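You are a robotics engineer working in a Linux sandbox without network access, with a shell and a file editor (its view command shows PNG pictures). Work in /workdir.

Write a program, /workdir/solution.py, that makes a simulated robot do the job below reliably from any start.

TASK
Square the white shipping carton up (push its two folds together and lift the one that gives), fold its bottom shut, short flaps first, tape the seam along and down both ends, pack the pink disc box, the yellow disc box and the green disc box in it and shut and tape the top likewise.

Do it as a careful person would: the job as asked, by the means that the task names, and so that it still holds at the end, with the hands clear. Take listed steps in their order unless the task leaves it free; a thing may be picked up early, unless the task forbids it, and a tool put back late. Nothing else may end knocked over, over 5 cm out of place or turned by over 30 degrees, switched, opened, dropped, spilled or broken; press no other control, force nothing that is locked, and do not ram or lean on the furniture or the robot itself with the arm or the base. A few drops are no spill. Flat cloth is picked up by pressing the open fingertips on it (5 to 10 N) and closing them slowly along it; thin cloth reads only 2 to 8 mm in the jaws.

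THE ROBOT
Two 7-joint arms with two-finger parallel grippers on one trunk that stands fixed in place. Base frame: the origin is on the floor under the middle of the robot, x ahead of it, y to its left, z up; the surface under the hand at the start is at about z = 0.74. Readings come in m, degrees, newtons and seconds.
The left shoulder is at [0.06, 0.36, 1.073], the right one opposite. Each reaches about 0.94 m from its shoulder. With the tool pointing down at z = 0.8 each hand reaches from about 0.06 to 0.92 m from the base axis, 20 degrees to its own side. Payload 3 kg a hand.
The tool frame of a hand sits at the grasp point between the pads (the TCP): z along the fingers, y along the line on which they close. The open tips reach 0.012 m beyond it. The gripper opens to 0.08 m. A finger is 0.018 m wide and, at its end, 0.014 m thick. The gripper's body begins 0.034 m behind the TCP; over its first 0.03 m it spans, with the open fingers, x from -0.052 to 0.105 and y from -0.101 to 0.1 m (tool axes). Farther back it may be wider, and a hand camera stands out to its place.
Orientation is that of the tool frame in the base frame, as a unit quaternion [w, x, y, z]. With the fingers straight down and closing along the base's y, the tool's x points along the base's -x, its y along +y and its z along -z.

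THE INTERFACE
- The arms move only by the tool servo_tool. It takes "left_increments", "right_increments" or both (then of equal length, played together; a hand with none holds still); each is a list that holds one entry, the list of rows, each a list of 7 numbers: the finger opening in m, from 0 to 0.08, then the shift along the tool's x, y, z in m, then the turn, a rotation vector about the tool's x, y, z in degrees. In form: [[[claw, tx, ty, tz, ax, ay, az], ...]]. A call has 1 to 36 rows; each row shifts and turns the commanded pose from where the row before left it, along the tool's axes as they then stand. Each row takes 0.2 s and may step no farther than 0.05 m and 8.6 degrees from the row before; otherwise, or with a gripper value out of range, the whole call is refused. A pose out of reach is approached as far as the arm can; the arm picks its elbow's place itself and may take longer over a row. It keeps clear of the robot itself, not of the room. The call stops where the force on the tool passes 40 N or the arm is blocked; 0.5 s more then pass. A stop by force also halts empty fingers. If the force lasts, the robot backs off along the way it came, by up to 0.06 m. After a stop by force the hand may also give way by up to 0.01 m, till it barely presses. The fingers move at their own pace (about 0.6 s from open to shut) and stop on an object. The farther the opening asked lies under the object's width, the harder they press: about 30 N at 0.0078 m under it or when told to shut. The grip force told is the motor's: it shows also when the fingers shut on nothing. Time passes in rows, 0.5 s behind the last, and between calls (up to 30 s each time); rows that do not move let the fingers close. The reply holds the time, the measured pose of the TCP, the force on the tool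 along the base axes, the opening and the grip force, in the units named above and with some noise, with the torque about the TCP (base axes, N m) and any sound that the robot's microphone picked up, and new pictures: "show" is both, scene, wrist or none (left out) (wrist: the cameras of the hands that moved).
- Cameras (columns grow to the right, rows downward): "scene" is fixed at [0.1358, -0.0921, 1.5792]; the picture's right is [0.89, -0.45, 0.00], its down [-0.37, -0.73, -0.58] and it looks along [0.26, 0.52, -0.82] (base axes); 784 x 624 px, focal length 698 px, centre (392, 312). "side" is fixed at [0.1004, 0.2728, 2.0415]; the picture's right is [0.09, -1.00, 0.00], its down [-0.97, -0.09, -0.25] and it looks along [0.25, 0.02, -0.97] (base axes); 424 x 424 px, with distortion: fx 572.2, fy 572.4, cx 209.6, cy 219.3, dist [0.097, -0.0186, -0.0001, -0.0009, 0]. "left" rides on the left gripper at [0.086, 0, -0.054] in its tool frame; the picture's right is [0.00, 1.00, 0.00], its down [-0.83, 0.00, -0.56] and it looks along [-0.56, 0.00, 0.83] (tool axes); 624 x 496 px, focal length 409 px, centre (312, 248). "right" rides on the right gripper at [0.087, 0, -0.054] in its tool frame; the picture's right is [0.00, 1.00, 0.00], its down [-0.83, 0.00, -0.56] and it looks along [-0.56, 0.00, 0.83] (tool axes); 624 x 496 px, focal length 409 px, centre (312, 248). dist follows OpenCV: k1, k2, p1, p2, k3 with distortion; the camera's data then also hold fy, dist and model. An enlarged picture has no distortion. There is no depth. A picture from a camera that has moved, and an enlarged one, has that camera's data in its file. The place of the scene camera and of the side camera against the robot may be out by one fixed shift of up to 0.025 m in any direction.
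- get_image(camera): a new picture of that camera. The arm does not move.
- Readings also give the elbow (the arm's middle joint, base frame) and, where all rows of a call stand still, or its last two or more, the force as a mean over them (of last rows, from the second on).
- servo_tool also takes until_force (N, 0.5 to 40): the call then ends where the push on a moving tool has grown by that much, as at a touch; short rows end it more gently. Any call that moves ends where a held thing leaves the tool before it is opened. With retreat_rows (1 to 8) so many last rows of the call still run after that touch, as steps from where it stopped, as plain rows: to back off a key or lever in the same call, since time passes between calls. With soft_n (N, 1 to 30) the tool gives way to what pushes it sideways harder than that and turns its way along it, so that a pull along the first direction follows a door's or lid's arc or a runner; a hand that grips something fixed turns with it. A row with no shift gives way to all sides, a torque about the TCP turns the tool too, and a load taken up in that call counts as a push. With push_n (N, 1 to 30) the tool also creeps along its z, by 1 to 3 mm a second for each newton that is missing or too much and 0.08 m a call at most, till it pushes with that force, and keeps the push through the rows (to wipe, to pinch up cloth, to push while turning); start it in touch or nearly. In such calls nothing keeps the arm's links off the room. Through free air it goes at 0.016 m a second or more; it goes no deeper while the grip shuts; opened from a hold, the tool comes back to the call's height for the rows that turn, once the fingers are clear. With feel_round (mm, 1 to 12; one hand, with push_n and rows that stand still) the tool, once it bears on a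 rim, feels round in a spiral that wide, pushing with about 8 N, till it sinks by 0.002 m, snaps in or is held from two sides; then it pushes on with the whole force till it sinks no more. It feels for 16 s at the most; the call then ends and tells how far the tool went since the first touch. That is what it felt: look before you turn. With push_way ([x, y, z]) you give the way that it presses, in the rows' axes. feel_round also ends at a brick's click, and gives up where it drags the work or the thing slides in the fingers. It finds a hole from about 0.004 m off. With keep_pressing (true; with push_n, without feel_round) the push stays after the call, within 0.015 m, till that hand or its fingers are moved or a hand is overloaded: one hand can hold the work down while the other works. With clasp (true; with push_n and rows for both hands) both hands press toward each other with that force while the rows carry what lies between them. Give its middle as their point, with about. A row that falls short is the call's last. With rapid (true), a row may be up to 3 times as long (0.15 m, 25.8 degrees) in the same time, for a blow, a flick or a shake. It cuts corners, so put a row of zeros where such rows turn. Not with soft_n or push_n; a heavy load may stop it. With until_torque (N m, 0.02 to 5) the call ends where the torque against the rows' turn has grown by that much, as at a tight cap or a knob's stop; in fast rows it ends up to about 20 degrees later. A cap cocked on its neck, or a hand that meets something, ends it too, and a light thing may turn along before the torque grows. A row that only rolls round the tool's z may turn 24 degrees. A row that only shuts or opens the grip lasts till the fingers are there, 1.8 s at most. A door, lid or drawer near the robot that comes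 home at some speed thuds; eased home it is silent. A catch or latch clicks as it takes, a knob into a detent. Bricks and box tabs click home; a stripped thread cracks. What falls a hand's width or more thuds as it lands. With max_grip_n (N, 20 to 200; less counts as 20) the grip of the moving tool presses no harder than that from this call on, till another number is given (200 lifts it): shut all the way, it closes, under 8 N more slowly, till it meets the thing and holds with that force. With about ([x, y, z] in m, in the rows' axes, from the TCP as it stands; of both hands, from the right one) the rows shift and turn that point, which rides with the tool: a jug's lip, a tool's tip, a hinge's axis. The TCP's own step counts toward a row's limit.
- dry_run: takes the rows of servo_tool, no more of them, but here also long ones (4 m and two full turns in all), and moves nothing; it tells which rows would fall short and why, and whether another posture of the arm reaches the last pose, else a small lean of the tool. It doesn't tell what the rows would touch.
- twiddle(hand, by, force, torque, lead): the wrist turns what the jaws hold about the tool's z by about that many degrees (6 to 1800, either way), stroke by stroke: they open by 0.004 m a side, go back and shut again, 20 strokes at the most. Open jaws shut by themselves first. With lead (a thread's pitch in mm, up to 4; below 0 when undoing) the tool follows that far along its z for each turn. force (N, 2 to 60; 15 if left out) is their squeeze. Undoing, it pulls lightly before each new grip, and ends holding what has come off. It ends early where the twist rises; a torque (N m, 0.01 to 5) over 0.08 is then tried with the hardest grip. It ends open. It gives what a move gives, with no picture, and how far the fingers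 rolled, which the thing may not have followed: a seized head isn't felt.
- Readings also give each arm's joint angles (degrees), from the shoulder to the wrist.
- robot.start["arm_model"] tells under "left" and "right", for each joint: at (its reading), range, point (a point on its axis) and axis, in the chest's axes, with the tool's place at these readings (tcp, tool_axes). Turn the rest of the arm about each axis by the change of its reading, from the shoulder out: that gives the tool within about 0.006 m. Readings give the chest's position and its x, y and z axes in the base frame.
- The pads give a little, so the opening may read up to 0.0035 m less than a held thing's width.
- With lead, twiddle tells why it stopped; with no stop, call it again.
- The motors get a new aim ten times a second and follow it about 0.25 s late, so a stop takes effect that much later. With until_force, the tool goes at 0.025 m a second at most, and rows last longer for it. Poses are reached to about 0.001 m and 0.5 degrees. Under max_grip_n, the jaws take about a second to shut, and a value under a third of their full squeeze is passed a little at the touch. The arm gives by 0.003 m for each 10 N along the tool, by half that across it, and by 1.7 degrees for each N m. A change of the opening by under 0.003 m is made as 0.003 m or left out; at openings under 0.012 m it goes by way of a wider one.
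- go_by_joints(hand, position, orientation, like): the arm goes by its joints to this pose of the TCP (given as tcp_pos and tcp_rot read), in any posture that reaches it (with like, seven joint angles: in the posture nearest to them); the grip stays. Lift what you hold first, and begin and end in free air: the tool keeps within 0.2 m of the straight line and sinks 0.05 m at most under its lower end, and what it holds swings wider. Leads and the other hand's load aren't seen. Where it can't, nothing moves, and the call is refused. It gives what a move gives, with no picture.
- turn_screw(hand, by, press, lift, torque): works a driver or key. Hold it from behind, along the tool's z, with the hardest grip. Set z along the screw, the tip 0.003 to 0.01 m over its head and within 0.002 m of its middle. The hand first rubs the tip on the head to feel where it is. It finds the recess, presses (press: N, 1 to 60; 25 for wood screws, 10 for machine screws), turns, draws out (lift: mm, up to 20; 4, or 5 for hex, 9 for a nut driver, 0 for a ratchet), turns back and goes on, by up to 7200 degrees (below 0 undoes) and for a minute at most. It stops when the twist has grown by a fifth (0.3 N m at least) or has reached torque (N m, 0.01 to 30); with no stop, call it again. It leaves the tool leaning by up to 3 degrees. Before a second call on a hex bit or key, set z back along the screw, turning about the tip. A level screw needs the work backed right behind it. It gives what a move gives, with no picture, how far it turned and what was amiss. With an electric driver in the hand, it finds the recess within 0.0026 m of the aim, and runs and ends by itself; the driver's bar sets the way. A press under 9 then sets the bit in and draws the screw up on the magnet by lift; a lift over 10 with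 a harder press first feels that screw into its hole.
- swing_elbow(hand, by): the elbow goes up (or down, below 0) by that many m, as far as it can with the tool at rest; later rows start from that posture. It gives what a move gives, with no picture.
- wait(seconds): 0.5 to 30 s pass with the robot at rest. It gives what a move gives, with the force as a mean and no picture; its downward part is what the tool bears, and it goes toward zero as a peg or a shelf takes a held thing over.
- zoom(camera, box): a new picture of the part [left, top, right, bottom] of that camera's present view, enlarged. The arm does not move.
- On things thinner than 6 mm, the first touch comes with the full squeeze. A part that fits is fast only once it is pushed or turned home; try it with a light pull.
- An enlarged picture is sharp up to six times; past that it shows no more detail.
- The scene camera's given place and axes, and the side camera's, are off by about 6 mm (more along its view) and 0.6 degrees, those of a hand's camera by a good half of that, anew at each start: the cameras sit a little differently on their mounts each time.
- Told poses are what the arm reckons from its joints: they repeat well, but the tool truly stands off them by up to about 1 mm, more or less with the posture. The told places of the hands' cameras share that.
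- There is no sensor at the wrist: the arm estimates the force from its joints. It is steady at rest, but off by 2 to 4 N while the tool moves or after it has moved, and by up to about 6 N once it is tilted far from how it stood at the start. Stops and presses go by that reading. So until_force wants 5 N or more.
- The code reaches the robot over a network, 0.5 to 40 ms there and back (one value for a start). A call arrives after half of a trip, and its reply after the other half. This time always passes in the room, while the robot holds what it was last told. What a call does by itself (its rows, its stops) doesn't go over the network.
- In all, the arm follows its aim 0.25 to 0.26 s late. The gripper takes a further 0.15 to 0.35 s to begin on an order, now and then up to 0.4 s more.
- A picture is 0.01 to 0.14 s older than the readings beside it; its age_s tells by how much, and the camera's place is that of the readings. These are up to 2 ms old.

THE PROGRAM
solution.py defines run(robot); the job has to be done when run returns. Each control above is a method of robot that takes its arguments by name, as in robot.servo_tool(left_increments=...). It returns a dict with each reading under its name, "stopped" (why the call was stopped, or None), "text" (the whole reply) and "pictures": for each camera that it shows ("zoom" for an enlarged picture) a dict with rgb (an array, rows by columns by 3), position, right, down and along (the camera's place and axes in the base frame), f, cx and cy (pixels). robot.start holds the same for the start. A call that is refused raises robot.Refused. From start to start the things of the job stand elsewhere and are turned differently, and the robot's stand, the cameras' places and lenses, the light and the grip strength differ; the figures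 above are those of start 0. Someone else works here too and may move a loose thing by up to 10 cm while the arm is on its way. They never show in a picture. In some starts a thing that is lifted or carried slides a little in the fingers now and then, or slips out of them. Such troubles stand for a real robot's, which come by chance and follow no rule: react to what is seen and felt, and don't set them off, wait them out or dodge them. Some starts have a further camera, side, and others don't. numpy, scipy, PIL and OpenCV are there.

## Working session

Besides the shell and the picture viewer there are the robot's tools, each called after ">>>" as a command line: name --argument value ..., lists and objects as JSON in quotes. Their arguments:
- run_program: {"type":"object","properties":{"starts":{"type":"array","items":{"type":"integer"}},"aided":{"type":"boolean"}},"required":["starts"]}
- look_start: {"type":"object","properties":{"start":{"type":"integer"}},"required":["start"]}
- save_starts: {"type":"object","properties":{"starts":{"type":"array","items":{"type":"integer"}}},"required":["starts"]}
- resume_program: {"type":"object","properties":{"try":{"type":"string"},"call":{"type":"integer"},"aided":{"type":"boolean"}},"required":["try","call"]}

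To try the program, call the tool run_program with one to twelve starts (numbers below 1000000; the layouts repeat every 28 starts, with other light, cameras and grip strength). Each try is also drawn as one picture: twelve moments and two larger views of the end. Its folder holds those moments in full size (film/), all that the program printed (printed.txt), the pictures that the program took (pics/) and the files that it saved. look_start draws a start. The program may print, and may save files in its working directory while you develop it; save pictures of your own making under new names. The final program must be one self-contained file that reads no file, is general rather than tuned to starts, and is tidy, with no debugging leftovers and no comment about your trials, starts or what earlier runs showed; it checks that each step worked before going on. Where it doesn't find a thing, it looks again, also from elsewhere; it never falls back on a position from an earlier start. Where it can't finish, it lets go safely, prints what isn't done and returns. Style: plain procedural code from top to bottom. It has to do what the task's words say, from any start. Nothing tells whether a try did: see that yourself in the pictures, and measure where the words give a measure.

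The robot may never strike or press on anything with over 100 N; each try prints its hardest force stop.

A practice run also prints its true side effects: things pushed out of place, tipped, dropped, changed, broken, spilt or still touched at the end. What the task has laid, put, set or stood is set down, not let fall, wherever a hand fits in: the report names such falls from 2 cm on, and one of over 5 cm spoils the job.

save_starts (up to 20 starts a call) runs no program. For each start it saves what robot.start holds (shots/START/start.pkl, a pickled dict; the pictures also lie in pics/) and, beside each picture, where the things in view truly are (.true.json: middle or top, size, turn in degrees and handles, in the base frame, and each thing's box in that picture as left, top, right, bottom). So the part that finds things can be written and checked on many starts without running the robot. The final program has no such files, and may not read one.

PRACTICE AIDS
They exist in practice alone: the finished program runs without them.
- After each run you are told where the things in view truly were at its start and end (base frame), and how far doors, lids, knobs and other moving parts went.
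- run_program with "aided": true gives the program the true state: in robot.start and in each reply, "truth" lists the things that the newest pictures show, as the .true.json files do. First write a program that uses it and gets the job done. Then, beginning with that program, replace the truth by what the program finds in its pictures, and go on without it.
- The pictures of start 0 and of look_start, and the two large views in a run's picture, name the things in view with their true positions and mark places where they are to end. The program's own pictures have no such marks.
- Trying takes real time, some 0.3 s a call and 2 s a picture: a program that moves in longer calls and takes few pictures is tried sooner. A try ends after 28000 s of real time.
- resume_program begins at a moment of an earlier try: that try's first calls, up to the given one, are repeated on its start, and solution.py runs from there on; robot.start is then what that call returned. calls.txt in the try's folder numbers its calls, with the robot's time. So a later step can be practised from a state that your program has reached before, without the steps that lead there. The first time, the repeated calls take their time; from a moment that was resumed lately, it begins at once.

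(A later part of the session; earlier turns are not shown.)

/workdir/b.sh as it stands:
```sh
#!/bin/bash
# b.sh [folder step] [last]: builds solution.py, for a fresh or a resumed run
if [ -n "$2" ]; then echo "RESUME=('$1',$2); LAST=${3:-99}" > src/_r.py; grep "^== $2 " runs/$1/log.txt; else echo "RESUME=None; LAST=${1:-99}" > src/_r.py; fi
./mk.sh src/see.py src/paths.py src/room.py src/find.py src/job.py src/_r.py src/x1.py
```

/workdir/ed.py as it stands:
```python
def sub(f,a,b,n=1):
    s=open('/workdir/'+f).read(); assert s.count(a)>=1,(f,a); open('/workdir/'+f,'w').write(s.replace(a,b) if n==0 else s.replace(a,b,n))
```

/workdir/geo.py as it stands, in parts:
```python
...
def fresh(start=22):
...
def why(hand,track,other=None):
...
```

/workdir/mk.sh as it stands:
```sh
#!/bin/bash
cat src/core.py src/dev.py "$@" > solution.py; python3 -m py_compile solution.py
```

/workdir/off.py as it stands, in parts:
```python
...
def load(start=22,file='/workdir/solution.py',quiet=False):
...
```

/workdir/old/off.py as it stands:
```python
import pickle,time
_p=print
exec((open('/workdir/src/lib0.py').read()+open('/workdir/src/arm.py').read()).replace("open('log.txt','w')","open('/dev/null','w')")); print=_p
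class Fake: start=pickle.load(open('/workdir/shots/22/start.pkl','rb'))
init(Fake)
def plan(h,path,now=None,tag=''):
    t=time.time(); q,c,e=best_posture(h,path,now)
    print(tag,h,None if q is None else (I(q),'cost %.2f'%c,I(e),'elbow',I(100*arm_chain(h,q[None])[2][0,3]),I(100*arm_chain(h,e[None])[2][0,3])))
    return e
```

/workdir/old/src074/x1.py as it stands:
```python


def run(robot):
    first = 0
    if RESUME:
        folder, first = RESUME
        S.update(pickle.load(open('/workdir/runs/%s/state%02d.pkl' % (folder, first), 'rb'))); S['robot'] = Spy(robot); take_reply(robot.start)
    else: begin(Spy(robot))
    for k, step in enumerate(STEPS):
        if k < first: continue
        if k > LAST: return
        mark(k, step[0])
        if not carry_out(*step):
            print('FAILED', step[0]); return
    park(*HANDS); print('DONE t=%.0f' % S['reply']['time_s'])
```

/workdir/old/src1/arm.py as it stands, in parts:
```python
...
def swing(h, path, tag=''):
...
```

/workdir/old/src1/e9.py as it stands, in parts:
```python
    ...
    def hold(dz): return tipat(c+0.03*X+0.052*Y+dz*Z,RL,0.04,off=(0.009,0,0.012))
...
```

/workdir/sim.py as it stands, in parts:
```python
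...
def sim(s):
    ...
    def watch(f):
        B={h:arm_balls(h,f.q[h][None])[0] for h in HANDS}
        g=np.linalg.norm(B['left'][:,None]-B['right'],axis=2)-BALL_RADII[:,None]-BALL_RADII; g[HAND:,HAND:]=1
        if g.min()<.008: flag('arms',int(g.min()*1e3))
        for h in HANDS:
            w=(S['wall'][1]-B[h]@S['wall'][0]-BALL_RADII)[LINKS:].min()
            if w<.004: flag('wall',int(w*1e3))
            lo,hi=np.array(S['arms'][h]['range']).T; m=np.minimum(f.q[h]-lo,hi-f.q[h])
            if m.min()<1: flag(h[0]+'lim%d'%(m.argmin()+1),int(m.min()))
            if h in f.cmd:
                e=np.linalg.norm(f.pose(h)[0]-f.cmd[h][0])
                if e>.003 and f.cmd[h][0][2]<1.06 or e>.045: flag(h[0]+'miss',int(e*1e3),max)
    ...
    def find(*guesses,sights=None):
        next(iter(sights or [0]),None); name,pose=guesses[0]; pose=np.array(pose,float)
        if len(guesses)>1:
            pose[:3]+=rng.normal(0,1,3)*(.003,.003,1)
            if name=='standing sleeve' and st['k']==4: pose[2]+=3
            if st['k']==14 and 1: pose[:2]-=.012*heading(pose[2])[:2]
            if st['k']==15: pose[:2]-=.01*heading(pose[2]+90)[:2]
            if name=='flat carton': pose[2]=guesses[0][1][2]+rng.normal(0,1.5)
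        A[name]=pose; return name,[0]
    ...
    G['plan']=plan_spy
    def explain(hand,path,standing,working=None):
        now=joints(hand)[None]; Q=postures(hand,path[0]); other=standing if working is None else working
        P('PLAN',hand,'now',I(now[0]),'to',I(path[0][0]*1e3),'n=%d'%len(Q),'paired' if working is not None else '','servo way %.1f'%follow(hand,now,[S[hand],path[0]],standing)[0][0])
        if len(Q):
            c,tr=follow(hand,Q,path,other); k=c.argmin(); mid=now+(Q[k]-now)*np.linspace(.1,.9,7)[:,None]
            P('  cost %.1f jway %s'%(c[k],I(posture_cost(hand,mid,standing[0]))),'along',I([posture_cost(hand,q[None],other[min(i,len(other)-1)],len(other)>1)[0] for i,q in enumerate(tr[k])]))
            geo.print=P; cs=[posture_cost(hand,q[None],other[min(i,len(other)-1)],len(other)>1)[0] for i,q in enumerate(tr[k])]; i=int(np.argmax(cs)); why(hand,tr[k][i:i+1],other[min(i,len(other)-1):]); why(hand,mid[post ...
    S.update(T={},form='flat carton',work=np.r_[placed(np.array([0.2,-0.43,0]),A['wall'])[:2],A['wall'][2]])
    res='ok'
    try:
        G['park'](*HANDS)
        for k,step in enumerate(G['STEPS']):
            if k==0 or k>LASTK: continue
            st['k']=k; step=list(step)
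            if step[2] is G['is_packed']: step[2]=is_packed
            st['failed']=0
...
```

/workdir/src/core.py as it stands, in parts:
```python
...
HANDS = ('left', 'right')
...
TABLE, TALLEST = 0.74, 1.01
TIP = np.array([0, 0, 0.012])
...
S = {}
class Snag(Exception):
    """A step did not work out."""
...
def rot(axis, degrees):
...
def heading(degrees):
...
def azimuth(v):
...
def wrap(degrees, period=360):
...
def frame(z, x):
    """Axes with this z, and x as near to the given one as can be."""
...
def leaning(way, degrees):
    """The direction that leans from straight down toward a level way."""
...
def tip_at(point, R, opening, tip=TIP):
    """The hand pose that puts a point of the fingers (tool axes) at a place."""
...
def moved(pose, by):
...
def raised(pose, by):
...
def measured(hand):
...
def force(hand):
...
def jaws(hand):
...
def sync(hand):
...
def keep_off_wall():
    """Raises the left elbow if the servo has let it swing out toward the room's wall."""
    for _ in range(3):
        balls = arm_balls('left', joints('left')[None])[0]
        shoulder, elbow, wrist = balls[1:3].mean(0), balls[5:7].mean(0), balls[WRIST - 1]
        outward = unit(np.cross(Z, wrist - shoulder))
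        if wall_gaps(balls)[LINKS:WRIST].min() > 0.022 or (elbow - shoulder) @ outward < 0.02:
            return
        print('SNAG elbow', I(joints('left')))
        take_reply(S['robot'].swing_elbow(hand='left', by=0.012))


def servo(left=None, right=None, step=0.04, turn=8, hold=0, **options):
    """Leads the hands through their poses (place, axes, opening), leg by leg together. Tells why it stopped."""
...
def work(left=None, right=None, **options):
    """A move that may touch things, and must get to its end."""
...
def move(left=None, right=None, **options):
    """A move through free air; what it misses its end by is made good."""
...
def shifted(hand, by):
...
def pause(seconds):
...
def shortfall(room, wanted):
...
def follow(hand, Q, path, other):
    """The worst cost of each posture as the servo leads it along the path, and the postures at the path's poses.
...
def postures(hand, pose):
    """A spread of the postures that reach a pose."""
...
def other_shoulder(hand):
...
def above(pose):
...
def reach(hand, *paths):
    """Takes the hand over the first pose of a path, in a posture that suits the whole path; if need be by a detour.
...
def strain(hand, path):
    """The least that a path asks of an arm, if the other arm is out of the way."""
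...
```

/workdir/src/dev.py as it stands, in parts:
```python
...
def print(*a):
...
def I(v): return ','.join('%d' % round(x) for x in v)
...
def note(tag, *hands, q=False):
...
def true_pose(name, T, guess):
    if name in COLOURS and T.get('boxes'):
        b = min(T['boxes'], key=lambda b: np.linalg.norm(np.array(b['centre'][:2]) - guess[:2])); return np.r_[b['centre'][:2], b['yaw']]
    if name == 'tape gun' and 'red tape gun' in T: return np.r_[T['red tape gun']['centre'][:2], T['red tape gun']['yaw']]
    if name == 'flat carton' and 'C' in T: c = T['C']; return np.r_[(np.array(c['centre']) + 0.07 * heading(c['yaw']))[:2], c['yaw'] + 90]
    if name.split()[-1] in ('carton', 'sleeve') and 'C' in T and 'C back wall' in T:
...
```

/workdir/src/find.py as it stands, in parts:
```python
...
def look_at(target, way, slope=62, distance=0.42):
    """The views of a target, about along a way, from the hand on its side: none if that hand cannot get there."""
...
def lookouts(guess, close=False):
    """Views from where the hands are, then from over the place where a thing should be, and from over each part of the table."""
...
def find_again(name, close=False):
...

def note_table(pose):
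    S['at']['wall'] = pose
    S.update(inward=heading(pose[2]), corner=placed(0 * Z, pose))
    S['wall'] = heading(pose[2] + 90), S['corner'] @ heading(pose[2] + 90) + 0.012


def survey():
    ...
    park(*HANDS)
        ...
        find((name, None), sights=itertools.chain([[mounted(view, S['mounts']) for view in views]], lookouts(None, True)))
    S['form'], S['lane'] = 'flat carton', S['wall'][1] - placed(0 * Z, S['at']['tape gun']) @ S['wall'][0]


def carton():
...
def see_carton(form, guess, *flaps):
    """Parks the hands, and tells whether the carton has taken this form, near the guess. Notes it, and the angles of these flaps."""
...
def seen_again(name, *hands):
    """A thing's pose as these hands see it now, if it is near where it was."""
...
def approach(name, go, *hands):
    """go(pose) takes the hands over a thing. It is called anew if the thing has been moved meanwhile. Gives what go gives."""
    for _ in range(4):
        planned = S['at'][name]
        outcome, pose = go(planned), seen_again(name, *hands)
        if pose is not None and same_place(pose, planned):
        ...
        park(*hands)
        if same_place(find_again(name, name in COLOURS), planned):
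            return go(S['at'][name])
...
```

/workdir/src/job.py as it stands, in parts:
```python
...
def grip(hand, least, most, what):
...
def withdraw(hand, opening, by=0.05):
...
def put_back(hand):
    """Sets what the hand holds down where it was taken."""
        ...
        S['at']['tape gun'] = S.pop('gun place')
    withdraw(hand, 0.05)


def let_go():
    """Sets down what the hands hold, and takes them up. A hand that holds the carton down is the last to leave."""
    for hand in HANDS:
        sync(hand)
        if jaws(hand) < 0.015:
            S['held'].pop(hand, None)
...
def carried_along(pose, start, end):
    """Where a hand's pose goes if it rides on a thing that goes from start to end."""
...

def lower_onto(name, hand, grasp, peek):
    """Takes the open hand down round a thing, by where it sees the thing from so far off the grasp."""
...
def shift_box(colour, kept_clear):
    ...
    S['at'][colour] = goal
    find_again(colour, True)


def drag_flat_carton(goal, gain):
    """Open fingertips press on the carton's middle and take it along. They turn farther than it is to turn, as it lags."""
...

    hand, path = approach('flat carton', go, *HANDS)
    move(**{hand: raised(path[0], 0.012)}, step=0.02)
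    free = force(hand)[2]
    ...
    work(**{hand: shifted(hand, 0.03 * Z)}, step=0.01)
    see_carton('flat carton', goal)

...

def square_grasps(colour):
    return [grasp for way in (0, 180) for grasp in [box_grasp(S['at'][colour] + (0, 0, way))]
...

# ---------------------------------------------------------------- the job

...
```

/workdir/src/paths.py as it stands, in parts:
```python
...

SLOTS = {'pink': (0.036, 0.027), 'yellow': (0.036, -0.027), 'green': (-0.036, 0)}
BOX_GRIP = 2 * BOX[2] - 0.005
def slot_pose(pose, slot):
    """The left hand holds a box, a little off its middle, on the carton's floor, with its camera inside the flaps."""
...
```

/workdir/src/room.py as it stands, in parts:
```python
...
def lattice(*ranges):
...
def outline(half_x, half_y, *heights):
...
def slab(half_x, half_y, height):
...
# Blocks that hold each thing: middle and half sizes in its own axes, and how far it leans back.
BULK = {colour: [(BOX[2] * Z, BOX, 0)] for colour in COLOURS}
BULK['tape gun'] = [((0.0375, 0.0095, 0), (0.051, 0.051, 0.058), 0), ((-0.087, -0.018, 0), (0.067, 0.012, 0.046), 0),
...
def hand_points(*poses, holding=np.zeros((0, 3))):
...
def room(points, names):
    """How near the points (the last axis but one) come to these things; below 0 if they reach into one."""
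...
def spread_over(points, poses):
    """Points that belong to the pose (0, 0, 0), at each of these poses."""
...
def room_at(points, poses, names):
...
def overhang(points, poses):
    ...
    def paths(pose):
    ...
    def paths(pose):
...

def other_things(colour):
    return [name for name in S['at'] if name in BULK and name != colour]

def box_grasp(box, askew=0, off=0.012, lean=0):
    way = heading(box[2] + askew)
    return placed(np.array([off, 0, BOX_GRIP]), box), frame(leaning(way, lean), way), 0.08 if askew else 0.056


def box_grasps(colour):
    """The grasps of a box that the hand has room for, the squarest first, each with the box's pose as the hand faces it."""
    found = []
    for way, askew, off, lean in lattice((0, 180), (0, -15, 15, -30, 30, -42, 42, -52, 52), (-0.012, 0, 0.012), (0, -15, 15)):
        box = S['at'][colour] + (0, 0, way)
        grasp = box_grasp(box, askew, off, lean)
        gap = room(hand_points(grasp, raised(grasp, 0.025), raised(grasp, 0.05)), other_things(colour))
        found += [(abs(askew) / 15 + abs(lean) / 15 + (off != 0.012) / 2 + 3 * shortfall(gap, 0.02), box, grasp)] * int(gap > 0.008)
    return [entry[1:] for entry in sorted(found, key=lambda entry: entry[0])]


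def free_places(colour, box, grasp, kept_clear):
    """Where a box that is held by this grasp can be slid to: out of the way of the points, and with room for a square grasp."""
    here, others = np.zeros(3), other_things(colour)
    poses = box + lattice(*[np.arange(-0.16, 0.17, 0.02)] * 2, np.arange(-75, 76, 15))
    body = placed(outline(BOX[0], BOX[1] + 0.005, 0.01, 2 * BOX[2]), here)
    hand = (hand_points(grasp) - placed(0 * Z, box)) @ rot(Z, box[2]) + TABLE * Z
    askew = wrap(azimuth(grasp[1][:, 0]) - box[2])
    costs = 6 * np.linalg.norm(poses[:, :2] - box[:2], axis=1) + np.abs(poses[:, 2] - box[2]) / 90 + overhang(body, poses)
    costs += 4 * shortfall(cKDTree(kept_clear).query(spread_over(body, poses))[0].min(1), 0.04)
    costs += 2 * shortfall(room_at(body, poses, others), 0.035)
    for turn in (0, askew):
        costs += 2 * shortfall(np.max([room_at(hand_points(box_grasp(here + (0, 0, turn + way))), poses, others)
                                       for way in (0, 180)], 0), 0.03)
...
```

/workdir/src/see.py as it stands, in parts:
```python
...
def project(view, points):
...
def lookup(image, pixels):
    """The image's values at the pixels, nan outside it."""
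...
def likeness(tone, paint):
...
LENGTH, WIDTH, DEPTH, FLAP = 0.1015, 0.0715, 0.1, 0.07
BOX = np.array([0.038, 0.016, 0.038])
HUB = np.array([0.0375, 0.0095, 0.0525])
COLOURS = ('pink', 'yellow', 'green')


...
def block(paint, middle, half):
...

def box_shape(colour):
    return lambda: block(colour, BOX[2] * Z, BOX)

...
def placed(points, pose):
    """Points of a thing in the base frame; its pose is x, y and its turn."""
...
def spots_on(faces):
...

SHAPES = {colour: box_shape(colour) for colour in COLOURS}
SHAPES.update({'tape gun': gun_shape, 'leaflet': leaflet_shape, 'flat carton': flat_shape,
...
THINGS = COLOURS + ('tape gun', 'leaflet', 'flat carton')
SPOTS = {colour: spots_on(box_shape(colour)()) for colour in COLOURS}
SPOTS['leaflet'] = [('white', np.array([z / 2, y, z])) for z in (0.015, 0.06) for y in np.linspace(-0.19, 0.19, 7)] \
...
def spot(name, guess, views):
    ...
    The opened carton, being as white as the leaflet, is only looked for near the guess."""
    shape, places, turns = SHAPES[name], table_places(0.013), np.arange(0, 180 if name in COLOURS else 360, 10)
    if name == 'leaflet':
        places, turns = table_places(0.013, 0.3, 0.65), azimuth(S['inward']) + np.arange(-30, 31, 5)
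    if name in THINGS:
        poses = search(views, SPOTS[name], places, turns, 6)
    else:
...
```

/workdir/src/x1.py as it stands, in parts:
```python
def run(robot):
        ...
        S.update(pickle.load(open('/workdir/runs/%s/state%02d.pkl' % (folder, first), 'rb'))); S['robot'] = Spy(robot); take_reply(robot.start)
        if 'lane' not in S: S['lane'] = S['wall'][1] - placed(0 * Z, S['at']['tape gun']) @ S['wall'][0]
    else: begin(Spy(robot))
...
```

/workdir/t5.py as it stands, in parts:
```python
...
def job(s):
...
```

View /workdir/runs/083_start55/film.png

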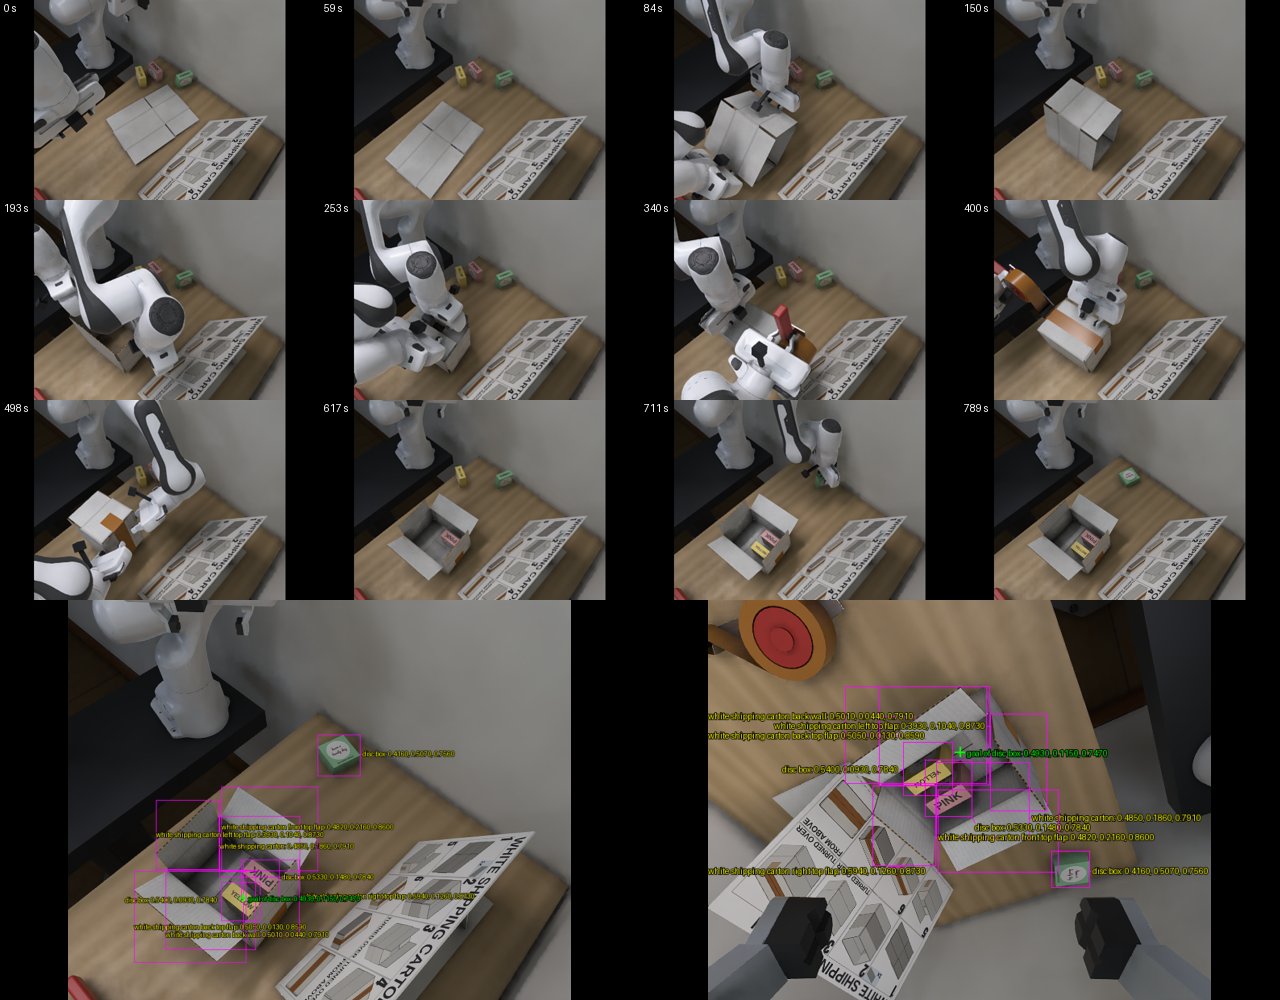

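```bash
cd /workdir && cat > t20.py <<'E'
from geo import *
import pickle
f=fresh(4); st=pickle.load(open('runs/083_start32/state13.pkl','rb')); S.update({k:st[k] for k in ('wall','corner','inward','arms','chest','lane','at','work','form')})
print(S['wall'], S['at'])
S['at']['green']=np.array([.690,.489,151])
for way in (0,180):
    gr=box_grasp(S['at']['green']+(0,0,way)); print(way,[ (n,int(1e3*room(hand_points(gr),[n]))) for n in other_things('green')], strain('left',[above(gr),gr]))
    Q=postures('left',above(gr)); c,tr=follow('left',Q,[above(gr),gr],other_shoulder('left')); why('left',tr[c.argmin()])
E
python3 t20.py; cat gv.py; python3 - <<'E'
import json,glob
f=sorted(glob.glob('/workdir/shots/4/pics/*left*.true.json'))[0]
for t in json.load(open(f)) if isinstance(json.load(open(f)),list) else json.load(open(f)).get('things',[]):
    if 'disc' in t['name']: print(t)
E
```

```text
(array([-9.75249548e-04,  9.99999524e-01,  0.00000000e+00]), np.float64(0.5985971463619031)) {'wall': array([0.3711563 , 0.5869594 , 0.05587769]), 'green': array([  0.69012729,   0.48967566, 151.53566618]), 'tape gun': array([ 0.58792956, -0.13442893,  9.3510164 ]), 'leaflet': array([ 0.81651775,  0.16910179, -0.01476055]), 'standing carton': array([ 5.42812375e-01,  1.08622748e-01,  1.91288420e-02, -3.40698896e-01,
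        2.00754143e+00,  3.08742554e-01, -5.65836822e+01, -5.69466706e+01])}
0 [('wall', 5), ('tape gun', 458), ('leaflet', 160), ('standing carton', 153)] 0.5893008209936692
  l -10,14,-2,96,1,70,-42          lim q4 71 wall hb 7 low 138
  l -11,36,-2,108,2,36,-42         lim q2 62 wall hb 7 low 138
180 [('wall', 16), ('tape gun', 446), ('leaflet', 86), ('standing carton', 143)] 21.421908358427526
  l 44,39,-73,89,37,80,118         lim q7  0 wall hb 18 low 138
  l 35,57,-53,99,56,54,109         lim q7 10 wall hb 18 low 138
"""gv.py folder n [n...]: draws the noted poses into the looks of a run -> v/a.png"""
import sys,os; os.environ['OMP_NUM_THREADS']='1'
from vis import *
for f in ('paths','room'): exec(open('src/%s.py'%f).read())
def getg(folder,n):
    pics,T,K=pickle.load(open('runs/%s/g%02d.pkl'%(folder,n),'rb')); S.update(K)
    return [dict(prepare(c,p),rgb=p['rgb']) for c,p in pics.items() if c in HANDS],T
if __name__=='__main__':
    out=[]
    for n in sys.argv[2:]:
        V,T=getg(sys.argv[1],int(n.rstrip('-')))
        out+=draw(V,[] if n.endswith('-') else [(SHAPES[k],p) for k,p in S['at'].items() if k in SHAPES])
    if len(out)%2: out.append(out[0]*0)
    cv2.imwrite('v/a.png',np.vstack([np.hstack(out[i:i+2])[100:] for i in range(0,len(out),2)]))
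{'name': 'disc box', 'centre': [0.506, 0.516, 0.778], 'size': [0.076, 0.032, 0.076], 'yaw': 111.0, 'tilt': 0, 'foot_top_z': [0.74, 0.816], 'box': [350, 231, 448, 325]}
{'name': 'disc box', 'centre': [0.417, 0.399, 0.778], 'size': [0.076, 0.032, 0.076], 'yaw': -114.0, 'tilt': 0, 'foot_top_z': [0.74, 0.816], 'box': [212, 144, 319, 247]}
{'name': 'disc box', 'centre': [0.689, 0.491, 0.778], 'size': [0.076, 0.032, 0.076], 'yaw': 152.0, 'tilt': 0, 'foot_top_z': [0.74, 0.816], 'box': [330, 349, 391, 443]}
```

```bash
cd /workdir && cp -r src old/src083 && python3 - <<'E'
from ed import sub
import re
# --- see.py
sub('src/see.py',"BOX = np.array([0.038, 0.016, 0.038])","BOX, LYING_BOX = np.array([0.038, 0.016, 0.038]), np.array([0.038, 0.038, 0.016])")
sub('src/see.py',"COLOURS = ('pink', 'yellow', 'green')","COLOURS = ('pink', 'yellow', 'green')\nBOXES = {form + colour: half for colour in COLOURS for form, half in (('', BOX), ('lying ', LYING_BOX))}")
sub('src/see.py',"""def box_shape(colour):
    return lambda: block(colour, BOX[2] * Z, BOX)""","""def box_shape(name):
    return lambda: block(name.split()[-1], BOXES[name][2] * Z, BOXES[name])""")
sub('src/see.py',"SHAPES = {colour: box_shape(colour) for colour in COLOURS}","SHAPES = {name: box_shape(name) for name in BOXES}")
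sub('src/see.py',"SPOTS = {colour: spots_on(box_shape(colour)()) for colour in COLOURS}","SPOTS = {name: spots_on(SHAPES[name]()) for name in BOXES}")
sub('src/see.py',"180 if name in COLOURS else 360","180 if name in BOXES else 360")
sub('src/see.py',"    if name in THINGS:\n","    if name in SPOTS:\n")
# --- paths.py
sub('src/paths.py',"SLOTS = {'pink': (0.036, 0.027), 'yellow': (0.036, -0.027), 'green': (-0.036, 0)}","SLOTS = [(0.036, 0.027), (0.036, -0.027), (-0.036, 0.027), (-0.036, -0.027)]")
s=open('src/paths.py').read()
s+='''

def box_grasp(box, askew=0, off=0.012, lean=0):
    way = heading(box[2] + askew)
    return placed(np.array([off, 0, BOX_GRIP]), box), frame(leaning(way, lean), way), 0.08 if askew else 0.056


def top_press(box, askew, lean):
    """Open fingertips on top of a lying box."""
    way = heading(box[2] + askew)
    return tip_at(placed(2 * LYING_BOX[2] * Z, box), frame(leaning(way, lean), way), 0.036, TIP - 0.009 * (lean > 0) * X)


def edge_grasp(box):
    """The hand leans back over an edge of a lying box, and takes it across its whole width."""
    return placed(np.array([-0.023, 0, 0.021]), box), frame(leaning(heading(box[2]), 45), heading(box[2])), 0.08


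def righting_path(box, place):
    """That edge is turned to the top on the way to the place."""
    grasp, middle = edge_grasp(box), placed(LYING_BOX[2] * Z, box)

    def carried(share, height):
        turn = rot(Z, share * (place[2] - box[2])) @ rot(heading(box[2] + 90), 90 * share)
        return placed(height * Z, box + share * (place - box)) + turn @ (grasp[0] - middle), turn @ grasp[1], 0.0

    return [grasp] + [carried(share, 0.13) for share in np.linspace(0, 1, 6)] + [carried(1, BOX[2])]
'''
open('src/paths.py','w').write(s)
# --- room.py
sub('src/room.py',"BULK = {colour: [(BOX[2] * Z, BOX, 0)] for colour in COLOURS}","BULK = {name: [(half[2] * Z, half, 0)] for name, half in BOXES.items()}")
s=open('src/room.py').read(); s=s[:s.index('def other_things')]
s+='''def other_things(name):
    return [other for other in S['at'] if other in BULK and other != name]


def hand_room(name, grasp):
    """How near the hand comes to other things on its way down to a box."""
    return room(hand_points(*(raised(grasp, by) for by in (0, 0.025, 0.05, 0.09, 0.13))), other_things(name))


def wanted_grasps(name, box):
    """The grasps by which a standing box is packed or a lying one is stood up, each with the box's pose as the hand faces it."""
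    grasp, ways = (box_grasp, (0, 180)) if name in COLOURS else (edge_grasp, (0, 90, 180, 270))
    return [(box + (0, 0, way), grasp(box + (0, 0, way))) for way in ways]


def easy_grasps(name, box):
    return [(facing, grasp) for facing, grasp in wanted_grasps(name, box)
            if hand_room(name, grasp) > 0.012 and strain('left', [above(grasp), grasp]) < 12]


def sliding_holds(name):
    """The holds by which a box can be slid and that the hand has room for, the squarest first."""
    box = S['at'][name]
    if name in COLOURS:
        holds = [(abs(askew) / 15 + abs(lean) / 15 + (off != 0.012) / 2, box_grasp(box + (0, 0, way), askew, off, lean)) for way, askew, off, lean
                 in lattice((0, 180), (0, -15, 15, -30, 30, -42, 42, -52, 52), (-0.012, 0, 0.012), (0, -15, 15))]
    else:
        holds = [(lean / 15, top_press(box, askew, lean)) for askew, lean in lattice(np.arange(0, 360, 30), (0, 25, 40))]
    holds = [(cost + 3 * shortfall(gap, 0.02), hold) for cost, hold in holds for gap in [hand_room(name, hold)] if gap > 0.008]
    return (hold for _, hold in sorted(holds, key=lambda entry: entry[0]) if strain('left', [above(hold), hold]) < 12)


def grasp_room(name, poses, others, turn=0):
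    """The room for the best of the wanted grasps, if a box were at each of these poses."""
    return np.max([room_at(hand_points(grasp), poses, others) for _, grasp in wanted_grasps(name, turn * Z)], 0)


def free_places(name, hold, kept_clear):
    """Where a box that is held so can be slid to, out of the way of the points. Those at which it is easy to grasp come first."""
    box, half, others = S['at'][name], BOXES[name], other_things(name)
    poses = box + lattice(*[np.arange(-0.16, 0.17, 0.02)] * 2, np.arange(-75, 76, 15))
    body = placed(outline(half[0], half[1] + 0.005, 0.01, 2 * half[2]), np.zeros(3))
    hand = (hand_points(hold) - placed(0 * Z, box)) @ rot(Z, box[2]) + TABLE * Z
    costs = 6 * np.linalg.norm(poses[:, :2] - box[:2], axis=1) + np.abs(poses[:, 2] - box[2]) / 90 + overhang(body, poses)
    costs += 4 * shortfall(cKDTree(kept_clear).query(spread_over(body, poses))[0].min(1), 0.04)
    costs += 2 * shortfall(room_at(body, poses, others), 0.035)
    for turn in (0, (azimuth(hold[1][:, 0]) - box[2]) * (name in COLOURS)):
        costs += 2 * shortfall(grasp_room(name, poses, others, turn), 0.03)
    order, awkward = np.argsort(costs)[:300], []
    for k in order:
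        gaps = room_at(np.vstack([body, hand]), box + np.linspace(0, 1, 8)[:, None] * (poses[k] - box), others)
        if gaps.min() > min(gaps[0], 0.008) - 0.003:
            if costs[k] < costs[order[0]] + 1.5 and easy_grasps(name, poses[k]):
                yield poses[k]
            else:
                awkward.append(poses[k])
    yield from awkward


def righting_paths(name):
    """The ways to stand a lying box up that the hand has room for, each with the pose at which the box ends."""
    others, found = other_things(name), []
    release = hand_points(righting_path(0 * Z, 0 * Z)[-1][:2] + (0.08,))
    for box, _ in easy_grasps(name, S['at'][name]):
        places = box + lattice(*[np.arange(-0.16, 0.17, 0.04)] * 2, np.arange(-90, 91, 30))
        costs = 4 * np.linalg.norm(places[:, :2] - box[:2], axis=1) + np.abs(places[:, 2] - box[2]) / 120
        costs += overhang(outline(0.06, 0.06, 0), places) + 6 * shortfall(room_at(release, places, others), 0.03)
        costs += 2 * shortfall(grasp_room(COLOURS[0], places, others, 90), 0.04)
        for k in np.argsort(costs)[:60:6]:
            path = righting_path(box, places[k])
            if room(hand_points(*path[1:], holding=lattice((-0.04, 0.04), (-0.038, 0.038), (0, 0.05))), others) > 0.012:
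                found.append((costs[k], places[k] + (0, 0, 90), path))
    return [entry[1:] for entry in sorted(found, key=lambda entry: entry[0])]
'''
open('src/room.py','w').write(s)
# --- find.py
sub('src/find.py',"""def note_table(""","""def find_box(colour):
    \"\"\"Looks closely at a box, which may have fallen on its face. Gives the name that it then goes by.\"\"\"
    names = (colour, 'lying ' + colour)
    guess = next(S['at'][name] for name in names if name in S['at'])
    found = find(*((name, guess) for name in names), sights=lookouts(guess, True))[0]
    S['at'].pop(names[found == colour], None)
    return found


def note_table(""")
sub('src/find.py',"find_again(name, name in COLOURS)","find_again(name, name in BOXES)")
# --- job.py
s=open('src/job.py').read()
a,b=s.index('def lower_onto'),s.index('def drag_flat_carton')
s=s[:a]+'''def aim(name, hand, grasp, peek):
    """The grasp, made true by where the hand sees the thing from so far off."""
    move(**{hand: moved(grasp, peek)}, step=0.025)
    seen = seen_again(name, hand)
    if seen is None:
        raise Snag('the %s is not where it was' % name)
    grasp, S['at'][name] = carried_along(grasp, S['at'][name], seen), seen
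    return grasp


def lower_onto(name, hand, grasp, peek):
    grasp = aim(name, hand, grasp, peek)
    move(**{hand: raised(grasp, min(peek[2] - 0.025, 0.045))}, step=0.015)
    work(**{hand: grasp}, step=0.006, until_force=8)


def drag(hand, path):
    """Open fingertips press on a thing and take it along the path."""
    move(**{hand: raised(path[0], 0.012)}, step=0.02)
    free = force(hand)[2]
    for depth in np.arange(0.003, 0.014, 0.002):
        work(**{hand: raised(path[0], -depth)}, step=0.005, hold=2)
        if force(hand)[2] - free > 8:
            break
    work(**{hand: [raised(pose, -depth) for pose in path]}, step=0.007, turn=3, hold=2)
    work(**{hand: shifted(hand, 0.03 * Z)}, step=0.01)


def shift_box(name, kept_clear):
    """Slides a box to a place where it is in nobody's way and easy to grasp."""
    def go(box):
        options = [(goal, [hold, carried_along(hold, box, goal)]) for hold in itertools.islice(sliding_holds(name), 5)
                   for goal in itertools.islice(free_places(name, hold, kept_clear), 0, 12, 6)]
        return options[reach('left', *(path for _, path in options))]

    goal, (hold, there) = approach(name, go, 'left')
    print('   shift', name, I(S['at'][name] * (1e3, 1e3, 1)), I(goal * (1e3, 1e3, 1)), 'askew %d' % wrap(azimuth(hold[1][:, 0]) - S['at'][name][2], 180))
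    if name in COLOURS:
        lower_onto(name, 'left', hold, 0.05 * Z)
        grip('left', 0.027, 0.07, name + ' box')
        there = there[:2] + (0.0,)
        work(left=[raised(S['left'], 0.003), raised(there, 0.003), there], step=0.006, turn=4)
        withdraw('left', hold[2])
    else:
        drag('left', [hold, there])
    S['at'][name] = goal


'''+s[b:]
a,b=s.index("    move(**{hand: raised(path[0], 0.012)}, step=0.02)",s.index('def drag_flat_carton')),s.index("    see_carton('flat carton', goal)")
s=s[:a]+s[b:]
s=s.replace("    hand, path = approach('flat carton', go, *HANDS)\n","    drag(*approach('flat carton', go, *HANDS))\n")
s=s.replace("""            find_again(colour, True)
            shift_box(colour, needed)
""","""            find_again(colour, True)
            shift_box(colour, needed)
            find_again(colour, True)
""")
s=s.replace("    withdraw(hand, 0.05)\n","    withdraw(hand, float(np.clip(jaws(hand) + 0.02, 0.05, 0.08)))\n")
a,b=s.index('def square_grasps'),s.index('# ---------------------------------------------------------------- the job')
s=s[:a]+'''def right_box(name):
    """Stands a fallen box up again. The jaws are barely wider than it is, so they feel their way down."""
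    def go(_):
        options = righting_paths(name)
        return options[reach('left', *(path for _, path in options))]

    goal, (grasp, *swing) = approach(name, go, 'left')
    print('   shift: right', name, I(S['at'][name] * (1e3, 1e3, 1)), I(goal * (1e3, 1e3, 1)))
    grasp = aim(name, 'left', grasp, 0.07 * Z - 0.03 * np.cross(grasp[1][:, 1], -Z))
    for aside in (0, 0.0025, -0.0025, 0.005, -0.005):
        tried = moved(grasp, aside * grasp[1][:, 1])
        move(left=raised(tried, 0.034), step=0.015)
        if not servo(left=tried, step=0.004, until_force=6):
            break
        work(left=raised(tried, 0.034), step=0.008)
    grip('left', 0.072, 0.078, name + ' box')
    S['held']['left'] = S['left']
    work(left=swing[:-1], step=0.012, turn=5)
    S['held']['left'], S['at'][name] = swing[-1], goal
    put_back('left')


def pack(colour):
    """Takes a box by its faces, a little off its middle, and stands it in the carton."""
    def go(box):
        grasps = [grasp for _, grasp in easy_grasps(colour, box)]
        return grasps[reach('left', *([grasp, above(grasp), above(put), put] for grasp in grasps), *([grasp] for grasp in grasps)) % len(grasps)]

    for _ in range(6):
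        name = find_box(colour)
        if name == colour and easy_grasps(name, S['at'][name]):
            break
        if name != colour and righting_paths(name):
            right_box(name)
        else:
            shift_box(name, placed(slab(0.15, 0.15, 0.04), carton()))
    else:
        raise Snag('the %s box cannot be taken' % colour)
    put = slot_pose(carton(), S['slots'][0])
    lower_onto(colour, 'left', approach(colour, go, 'left'), 0.05 * Z)
    grip('left', 0.028, 0.035, colour + ' box')
    S['held']['left'] = S['left']
    work(left=above(S['left']), step=0.015)
    reach('left', [put])
    move(left=raised(put, 0.17), step=0.02)
    if seen_again(S['form'], 'right') is None:
        put = slot_pose(find_again(S['form']), S['slots'][0])
        move(left=raised(put, 0.17), step=0.02, turn=6)
    servo(left=put, step=0.006, until_force=8)
    S['slots'] = S['slots'][1:] + S['slots'][:1]
    note('in', 'left')
    if S['left'][0][2] > put[0][2] + 0.025:
        raise Snag('the %s box does not go in' % colour)
    withdraw('left', 0.037, 0.11)


def shows_inside(views, colour):
    points = placed(slab(LENGTH - 0.02, WIDTH - 0.015, 0.08), carton())
    print('     inside', [round(float(np.mean(likeness(lookup(view['tone'], project(view, points)), colour) > 0.4)), 2) for view in views])
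    return any(np.mean(likeness(lookup(view['tone'], project(view, points)), colour) > 0.4) > 0.03 for view in views)


def is_packed(colour):
    see_carton(S['form'], carton())
    if not (shows_inside(S['views'], colour) or shows_inside(look_at(placed(0.05 * Z, carton()), heading(carton()[2]), 80), colour)):
        return False
    S['at'] = {name: pose for name, pose in S['at'].items() if colour not in name}
    return True


'''+s[b:]
s=s.replace("    for _ in range(3):\n        try:\n            try:","    for _ in range(4):\n        try:\n            try:")
s=s.replace("""    S['form'], S['lane']""","""    S['form'], S['lane']""")
open('src/job.py','w').write(s)
sub('src/find.py',"    S['form'], S['lane'] = 'flat carton', S['wall'][1] - placed(0 * Z, S['at']['tape gun']) @ S['wall'][0]","    S.update(form='flat carton', slots=SLOTS, lane=S['wall'][1] - placed(0 * Z, S['at']['tape gun']) @ S['wall'][0])")
sub('src/x1.py',"        if 'lane' not in S: S['lane'] = S['wall'][1] - placed(0 * Z, S['at']['tape gun']) @ S['wall'][0]","        S.setdefault('slots', SLOTS[max(first - 11, 0):] + SLOTS[:max(first - 11, 0)])")
sub('src/dev.py',"if name in COLOURS and T.get('boxes')","if name in BOXES and T.get('boxes')")
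sub('sim.py',"S.update(T={},form='flat carton',","S.update(T={},slots=SLOTS,form='flat carton',")
sub('sim.py',"        if len(guesses)>1:","        if len(guesses)>1 and name not in BOXES:")
E
grep -n "def reach(" -A18 src/core.py | head -5; grep "^== 13" runs/083_start55/log.txt runs/083_start30/log.txt runs/083_start32/log.txt; ./b.sh 083_start55 13 13
```

```text
407:def reach(hand, *paths):
408-    """Takes the hand over the first pose of a path, in a posture that suits the whole path; if need be by a detour.
409-    Of several paths it takes the first that is easy for the arm, or else the easiest, and tells which."""
410-    rise(hand)
411-    found = []
runs/083_start55/log.txt:== 13 pack the green box t=697 call=288 g=36 cpu=66
runs/083_start30/log.txt:== 13 pack the green box t=698 call=284 g=35 cpu=61
runs/083_start32/log.txt:== 13 pack the green box t=664 call=265 g=31 cpu=63
== 13 pack the green box t=697 call=288 g=36 cpu=66
```

```bash
cd /workdir && python3 - <<'E'
from ed import sub
sub('src/x1.py',"        S.setdefault('slots'","        for h in HANDS:\n            if np.linalg.norm(measured(h)[0] - S[h][0]) > 0.005: sync(h)\n        S.setdefault('slots'")
E
./b.sh 083_start55 13 13; grep -n " 71[0-9]\.. s" runs/083_start55/calls.txt | head -4;  grep -n " 72[0-9]\.. s" runs/083_start30/calls.txt | head -5
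```

```text
== 13 pack the green box t=697 call=288 g=36 cpu=66
298:298 711.1 s servo_tool
299:299 712.8 s servo_tool
300:300 715.7 s servo_tool
301:301 715.7 s get_image
296:296 720.8 s servo_tool
297:297 723.9 s go_by_joints
298:298 723.9 s get_image
299:299 725.6 s servo_tool
300:300 727.4 s servo_tool
```

>>> resume_program --try "083_start55" --call 301 --aided true

```text
start 55: the program ran to its end; ended at 847 s after 70 calls; force stops 0; side effects: none; picture: runs/084_start55/film.png
truly, at the start (base frame, m): disc box middle [0.355, 0.47, 0.778], turned -9.0 degrees; white shipping carton inside top [0.485, 0.364, 0.813], turned -101.0 degrees; disc box middle [0.326, 0.401, 0.778], turned -27.0 degrees; disc box middle [0.486, 0.531, 0.778], turned -111.0 degrees; white shipping carton right wall middle [0.495, 0.189, 0.744], turned to 2.0 degrees (shut 90.0, open 0.0); white shipping carton right top flap middle [0.575, 0.173, 0.744], turned to -0.0 degrees (shut 90.0, open 0.0); white shipping carton back wall middle [0.501, 0.218, 0.75], turned to 178.0 degrees (shut 90.0, open 0.0); white shipping carton right bottom flap middle [0.414, 0.205, 0.744], turned to -0.0 degrees (shut 90.0, open 0.0); white shipping carton back top flap middle [0.585, 0.201, 0.75], turned to 0.0 degrees (shut 90.0, open 0.0); red tape gun middle [0.557, -0.179, 0.769], turned 3.0 degrees; white shipping carton back bottom flap middle [0.417, 0.235, 0.75], turned to 0.0 degrees (shut 90.0, open 0.0); white shipping carton left bottom flap middle [0.454, 0.401, 0.747], turned to 0.0 degrees (shut 90.0, open 0.0); white shipping carton front bottom flap middle [0.445, 0.372, 0.741], turned to 0.0 degrees (shut 90.0, open 0.0); white shipping carton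 left wall middle [0.535, 0.385, 0.747], turned to 2.0 degrees (shut 90.0, open 0.0); leaflet middle [0.785, 0.239, 0.873], turned -93.0 degrees
truly, at the end (base frame, m): white shipping carton middle [0.485, 0.186, 0.791], turned 6.0 degrees; disc box middle [0.533, 0.148, 0.784], turned -174.0 degrees; white shipping carton inside top [0.493, 0.115, 0.747], turned 6.0 degrees; disc box middle [0.54, 0.093, 0.784], turned 6.0 degrees; disc box middle [0.443, 0.136, 0.784], turned 13.0 degrees; white shipping carton front top flap middle [0.482, 0.216, 0.86], turned to -58.2 degrees (shut 90.0, open 0.0); white shipping carton left top flap middle [0.393, 0.104, 0.873], turned to 1.0 degrees (shut 90.0, open 0.0); white shipping carton back top flap middle [0.505, 0.014, 0.86], turned to -59.2 degrees (shut 90.0, open 0.0); white shipping carton right top flap middle [0.594, 0.126, 0.873], turned to 1.0 degrees (shut 90.0, open 0.0); white shipping carton back wall middle [0.501, 0.044, 0.791], turned to 90.2 degrees (shut 90.0, open 0.0)
truly, parts that move: white shipping carton right wall turns from 90 (shut) to 0 (open) degrees: 2 at the start, 2 to 131.3 on the way, 89.8 at the end; white shipping carton right top flap turns from 90 (shut) to 0 (open) degrees: -0 at the start, -0 to 1.3 on the way, 1 at the end; white shipping carton back wall turns from 90 (shut) to 0 (open) degrees: 178 at the start, 48.7 to 178 on the way, 90.2 at the end; white shipping carton right bottom flap turns from 90 (shut) to 0 (open) degrees: -0 at the start, -0 to 108.3 on the way, 89.7 at the end; white shipping carton back top flap turns from 90 (shut) to 0 (open) degrees: 0 at the start, -108.4 to 1.9 on the way, -59.2 at the end; white shipping carton back bottom flap turns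 from 90 (shut) to 0 (open) degrees: 0 at the start, -1.8 to 90.3 on the way, 90 at the end; white shipping carton left bottom flap turns from 90 (shut) to 0 (open) degrees: 0 at the start, 0 to 105 on the way, 89.7 at the end; white shipping carton front bottom flap turns from 90 (shut) to 0 (open) degrees: 0 at the start, -1.5 to 90.3 on the way, 90.1 at the end
```

```bash
cd /workdir && cat runs/084_start55/log.txt | cut -c1-200; cat runs/084_start55/printed.txt | tail
```

```text
== 13 pack the green box t=716 call=288 g=36 cpu=0
  see lyingree 416,506,-16 q0.82 err 0,-1,0
   reach left rank 6.3 s 3,-42,-6,160,-57,60,-79 -> 21,30,-32,128,16,73,-191 
  again lyingree 415,506,-16 q0.97 err -1,-1,0
   shift: right lying green 416,506,-16 416,426,104
  again lyingree 415,505,-16 q0.97 err -1,-2,0
[down] t=747.3 | L p=420,428,804 e=0,0,0 F=-2,2,-3 g=74.4
  see gree 414,425,103 q0.79 err 0,-1,0
  again gree 413,425,103 q0.77 err -1,-1,0
  again gree 413,423,103 q0.83 err -1,-3,0
     !! t=770.4 stopped in row 10 (left hand): the held thing left the tool; the commanded pose is now the measured one
SNAG Trouble while trying to pack the green box: a move was stopped: stopped in row 10 (left hand): the held thing left the tool; the commanded pose is now the measured one.
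   <snag> ftf=-58 fbf=90 lbf=90 rw=90 rbf=90 bbf=90 | C 485,186,791 yaw 6 tilt 90
[snag] t=770.4 | L p=409,434,950 e=0,0,0 F=-1,0,-2 g=21.0 q=8,-24,-22,162,-13,41,-79 | R p=326,-185,1282 e=0,0,0 F=0,-1,0 q=9,-49,12,130,16,90,-43
[down] t=786.0 | L p=410,435,828 e=0,0,0 F=-1,1,-1 g=0.0
  see stancart 493,114,6,0,2,0,-57,-58 q0.67 err 0,-1,0
     truth  ftf=-58 btf=-59 | C 485,186,791 yaw 6 tilt 90
     inside [0.0, 0.0]
     inside [0.0]
SNAG not done pack the green box
  see gree 418,470,100 q0.88 err 0,1,-1
  again gree 419,470,100 q0.92 err 1,1,-1
  again gree 419,470,100 q0.86 err 1,1,-1
  again stancart 494,117,6,-1,0,0,-56,-60 q0.65 err 1,2,0
[in] t=836.2 | L p=455,137,817 e=1,-1,0 F=-2,1,1 g=31.2
  see stancart 493,115,6,0,2,1,-57,-58 q0.65 err 0,0,0
     truth  ftf=-58 btf=-59 | C 485,186,791 yaw 6 tilt 90
     inside [0.15, 0.12]
```

```bash
cd /workdir && python3 - <<'E'
from ed import sub
sub('src/job.py',"""    for hand in HANDS:
        sync(hand)
        if jaws""","""    pause(1)
    for hand in HANDS:
        sync(hand)
        if jaws""")
E
./b.sh 083_start30 13 13
```

```text
== 13 pack the green box t=698 call=284 g=35 cpu=61
```

>>> resume_program --try "083_start30" --call 299 --aided true

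```text
start 30: the program ran to its end; ended at 913 s after 87 calls; force stops 0; side effects: none; picture: runs/085_start30/film.png
truly, at the start (base frame, m): white shipping carton middle [0.553, 0.167, 0.741], turned -88.0 degrees; disc box middle [0.604, 0.334, 0.778], turned 118.0 degrees; white shipping carton inside top [0.508, 0.166, 0.813], turned -88.0 degrees; disc box middle [0.476, 0.361, 0.778], turned 31.0 degrees; disc box middle [0.737, 0.426, 0.778], turned 119.0 degrees; white shipping carton back bottom flap middle [0.473, 0.024, 0.75], turned to 0.0 degrees (shut 90.0, open 0.0); white shipping carton right bottom flap middle [0.477, -0.006, 0.744], turned to -0.0 degrees (shut 90.0, open 0.0); white shipping carton back wall middle [0.558, 0.027, 0.75], turned to 178.0 degrees (shut 90.0, open 0.0); white shipping carton right wall middle [0.559, -0.003, 0.744], turned to 2.0 degrees (shut 90.0, open 0.0); white shipping carton back top flap middle [0.643, 0.03, 0.75], turned to 0.0 degrees (shut 90.0, open 0.0); white shipping carton right top flap middle [0.641, 0.0, 0.744], turned to -0.0 degrees (shut 90.0, open 0.0); white shipping carton front bottom flap middle [0.468, 0.164, 0.741], turned to 0.0 degrees (shut 90.0, open 0.0); white shipping carton left bottom flap middle [0.47, 0.194, 0.747], turned to 0.0 degrees (shut 90.0, open 0.0); white shipping carton left wall middle [0.552, 0.197, 0.747], turned to 2.0 degrees (shut 90.0, open 0.0); red tape gun middle [0.66, -0.159, 0.769], turned 31.0 degrees; white shipping carton front top flap middle [0.638, 0.17, 0.741], turned to 0.0 degrees (shut 90.0, open 0.0)
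truly, at the end (base frame, m): white shipping carton middle [0.54, 0.175, 0.791], turned 0.0 degrees; disc box middle [0.589, 0.132, 0.784], turned 0.0 degrees; white shipping carton inside top [0.541, 0.103, 0.747], turned 0.0 degrees; disc box middle [0.587, 0.08, 0.784], turned -180.0 degrees; disc box middle [0.505, 0.136, 0.784], turned -6.0 degrees; white shipping carton front top flap middle [0.54, 0.205, 0.86], turned to -58.7 degrees (shut 90.0, open 0.0); white shipping carton back top flap middle [0.542, 0.002, 0.86], turned to -57.5 degrees (shut 90.0, open 0.0); white shipping carton left top flap middle [0.44, 0.102, 0.873], turned to 1.3 degrees (shut 90.0, open 0.0); white shipping carton right top flap middle [0.642, 0.104, 0.873], turned to 1.0 degrees (shut 90.0, open 0.0); white shipping carton back wall middle [0.541, 0.031, 0.791], turned to 90.2 degrees (shut 90.0, open 0.0)
truly, parts that move: white shipping carton back bottom flap turns from 90 (shut) to 0 (open) degrees: 0 at the start, -1.7 to 90.3 on the way, 90 at the end; white shipping carton right bottom flap turns from 90 (shut) to 0 (open) degrees: -0 at the start, -0 to 111.1 on the way, 89.7 at the end; white shipping carton back wall turns from 90 (shut) to 0 (open) degrees: 178 at the start, 49.4 to 178 on the way, 90.2 at the end; white shipping carton right wall turns from 90 (shut) to 0 (open) degrees: 2 at the start, 2 to 130.6 on the way, 89.8 at the end; white shipping carton back top flap turns from 90 (shut) to 0 (open) degrees: 0 at the start, -106 to 2.6 on the way, -57.5 at the end; white shipping carton right top flap turns from 90 (shut) to 0 (open) degrees: -0 at the start, -0 to 13.6 on the way, 1 at the end; white shipping carton front bottom flap turns from 90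 (shut) to 0 (open) degrees: 0 at the start, -1.5 to 90.3 on the way, 90.1 at the end; white shipping carton left bottom flap turns from 90 (shut) to 0 (open) degrees: 0 at the start, 0 to 105.4 on the way, 89.7 at the end
```

```bash
cd /workdir && cat runs/085_start30/log.txt | grep -v "truth\|<snag" | cut -c1-200; cat runs/085_start30/printed.txt | tail; ./b.sh 083_start32 13 13
```

```text
== 13 pack the green box t=726 call=284 g=35 cpu=0
  see lyingree 782,243,36 q0.69 err 0,1,0
  again lyingree 781,242,36 q0.70 err -1,0,0
   shift lying green 782,243,36 802,263,36 askew 0
  see lyingree 802,261,35 q0.78 err 1,1,-1
   reach left rank 6.9 J 37,28,-45,94,71,58,88 -> 45,74,-59,80,22,78,116 
  again lyingree 801,261,36 q0.93 err 0,1,0
   shift: right lying green 802,261,35 682,421,395
  again lyingree 800,259,35 q0.92 err -1,-1,-1
     !! t=783.4 stopped in row 5 (left hand): the held thing left the tool; the commanded pose is now the measured one
[down] t=787.6 | L p=686,417,799 e=1,0,2 F=-2,4,1 g=0.0
  see lyingree 715,368,38 q0.80 err 1,1,0
  again lyingree 713,368,38 q0.72 err -1,1,0
   shift lying green 715,368,38 695,388,38 askew 0
  see lyingree 696,388,38 q0.80 err 1,2,0
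   reach left rank 6.5 s 27,49,-34,51,-12,113,-58 -> -10,36,9,112,124,16,-146 
  again lyingree 696,388,38 q0.96 err 1,2,0
   shift: right lying green 696,388,38 696,388,248
  again lyingree 697,387,38 q0.96 err 2,1,0
     !! t=851.0 the left forearm leant on something, up to 7 N
     !! t=852.5 the left forearm leant on something, up to 5 N
[down] t=863.9 | L p=692,390,802 e=0,0,0 F=0,0,2 g=74.1
  see gree 697,389,68 q0.75 err 0,0,-1
  again gree 697,389,68 q0.80 err 0,0,-1
  again gree 698,387,69 q0.75 err 1,-2,0
  again stancart 545,99,2,-1,2,1,-58,-58 q0.67 err 1,0,0
[in] t=900.9 | L p=517,130,819 e=0,0,0 F=0,0,1 g=30.8
  see stancart 541,104,0,0,2,1,-58,-57 q0.67 err 0,1,0
     inside [0.12, 0.12]
== 13 pack the green box t=664 call=265 g=31 cpu=63
```

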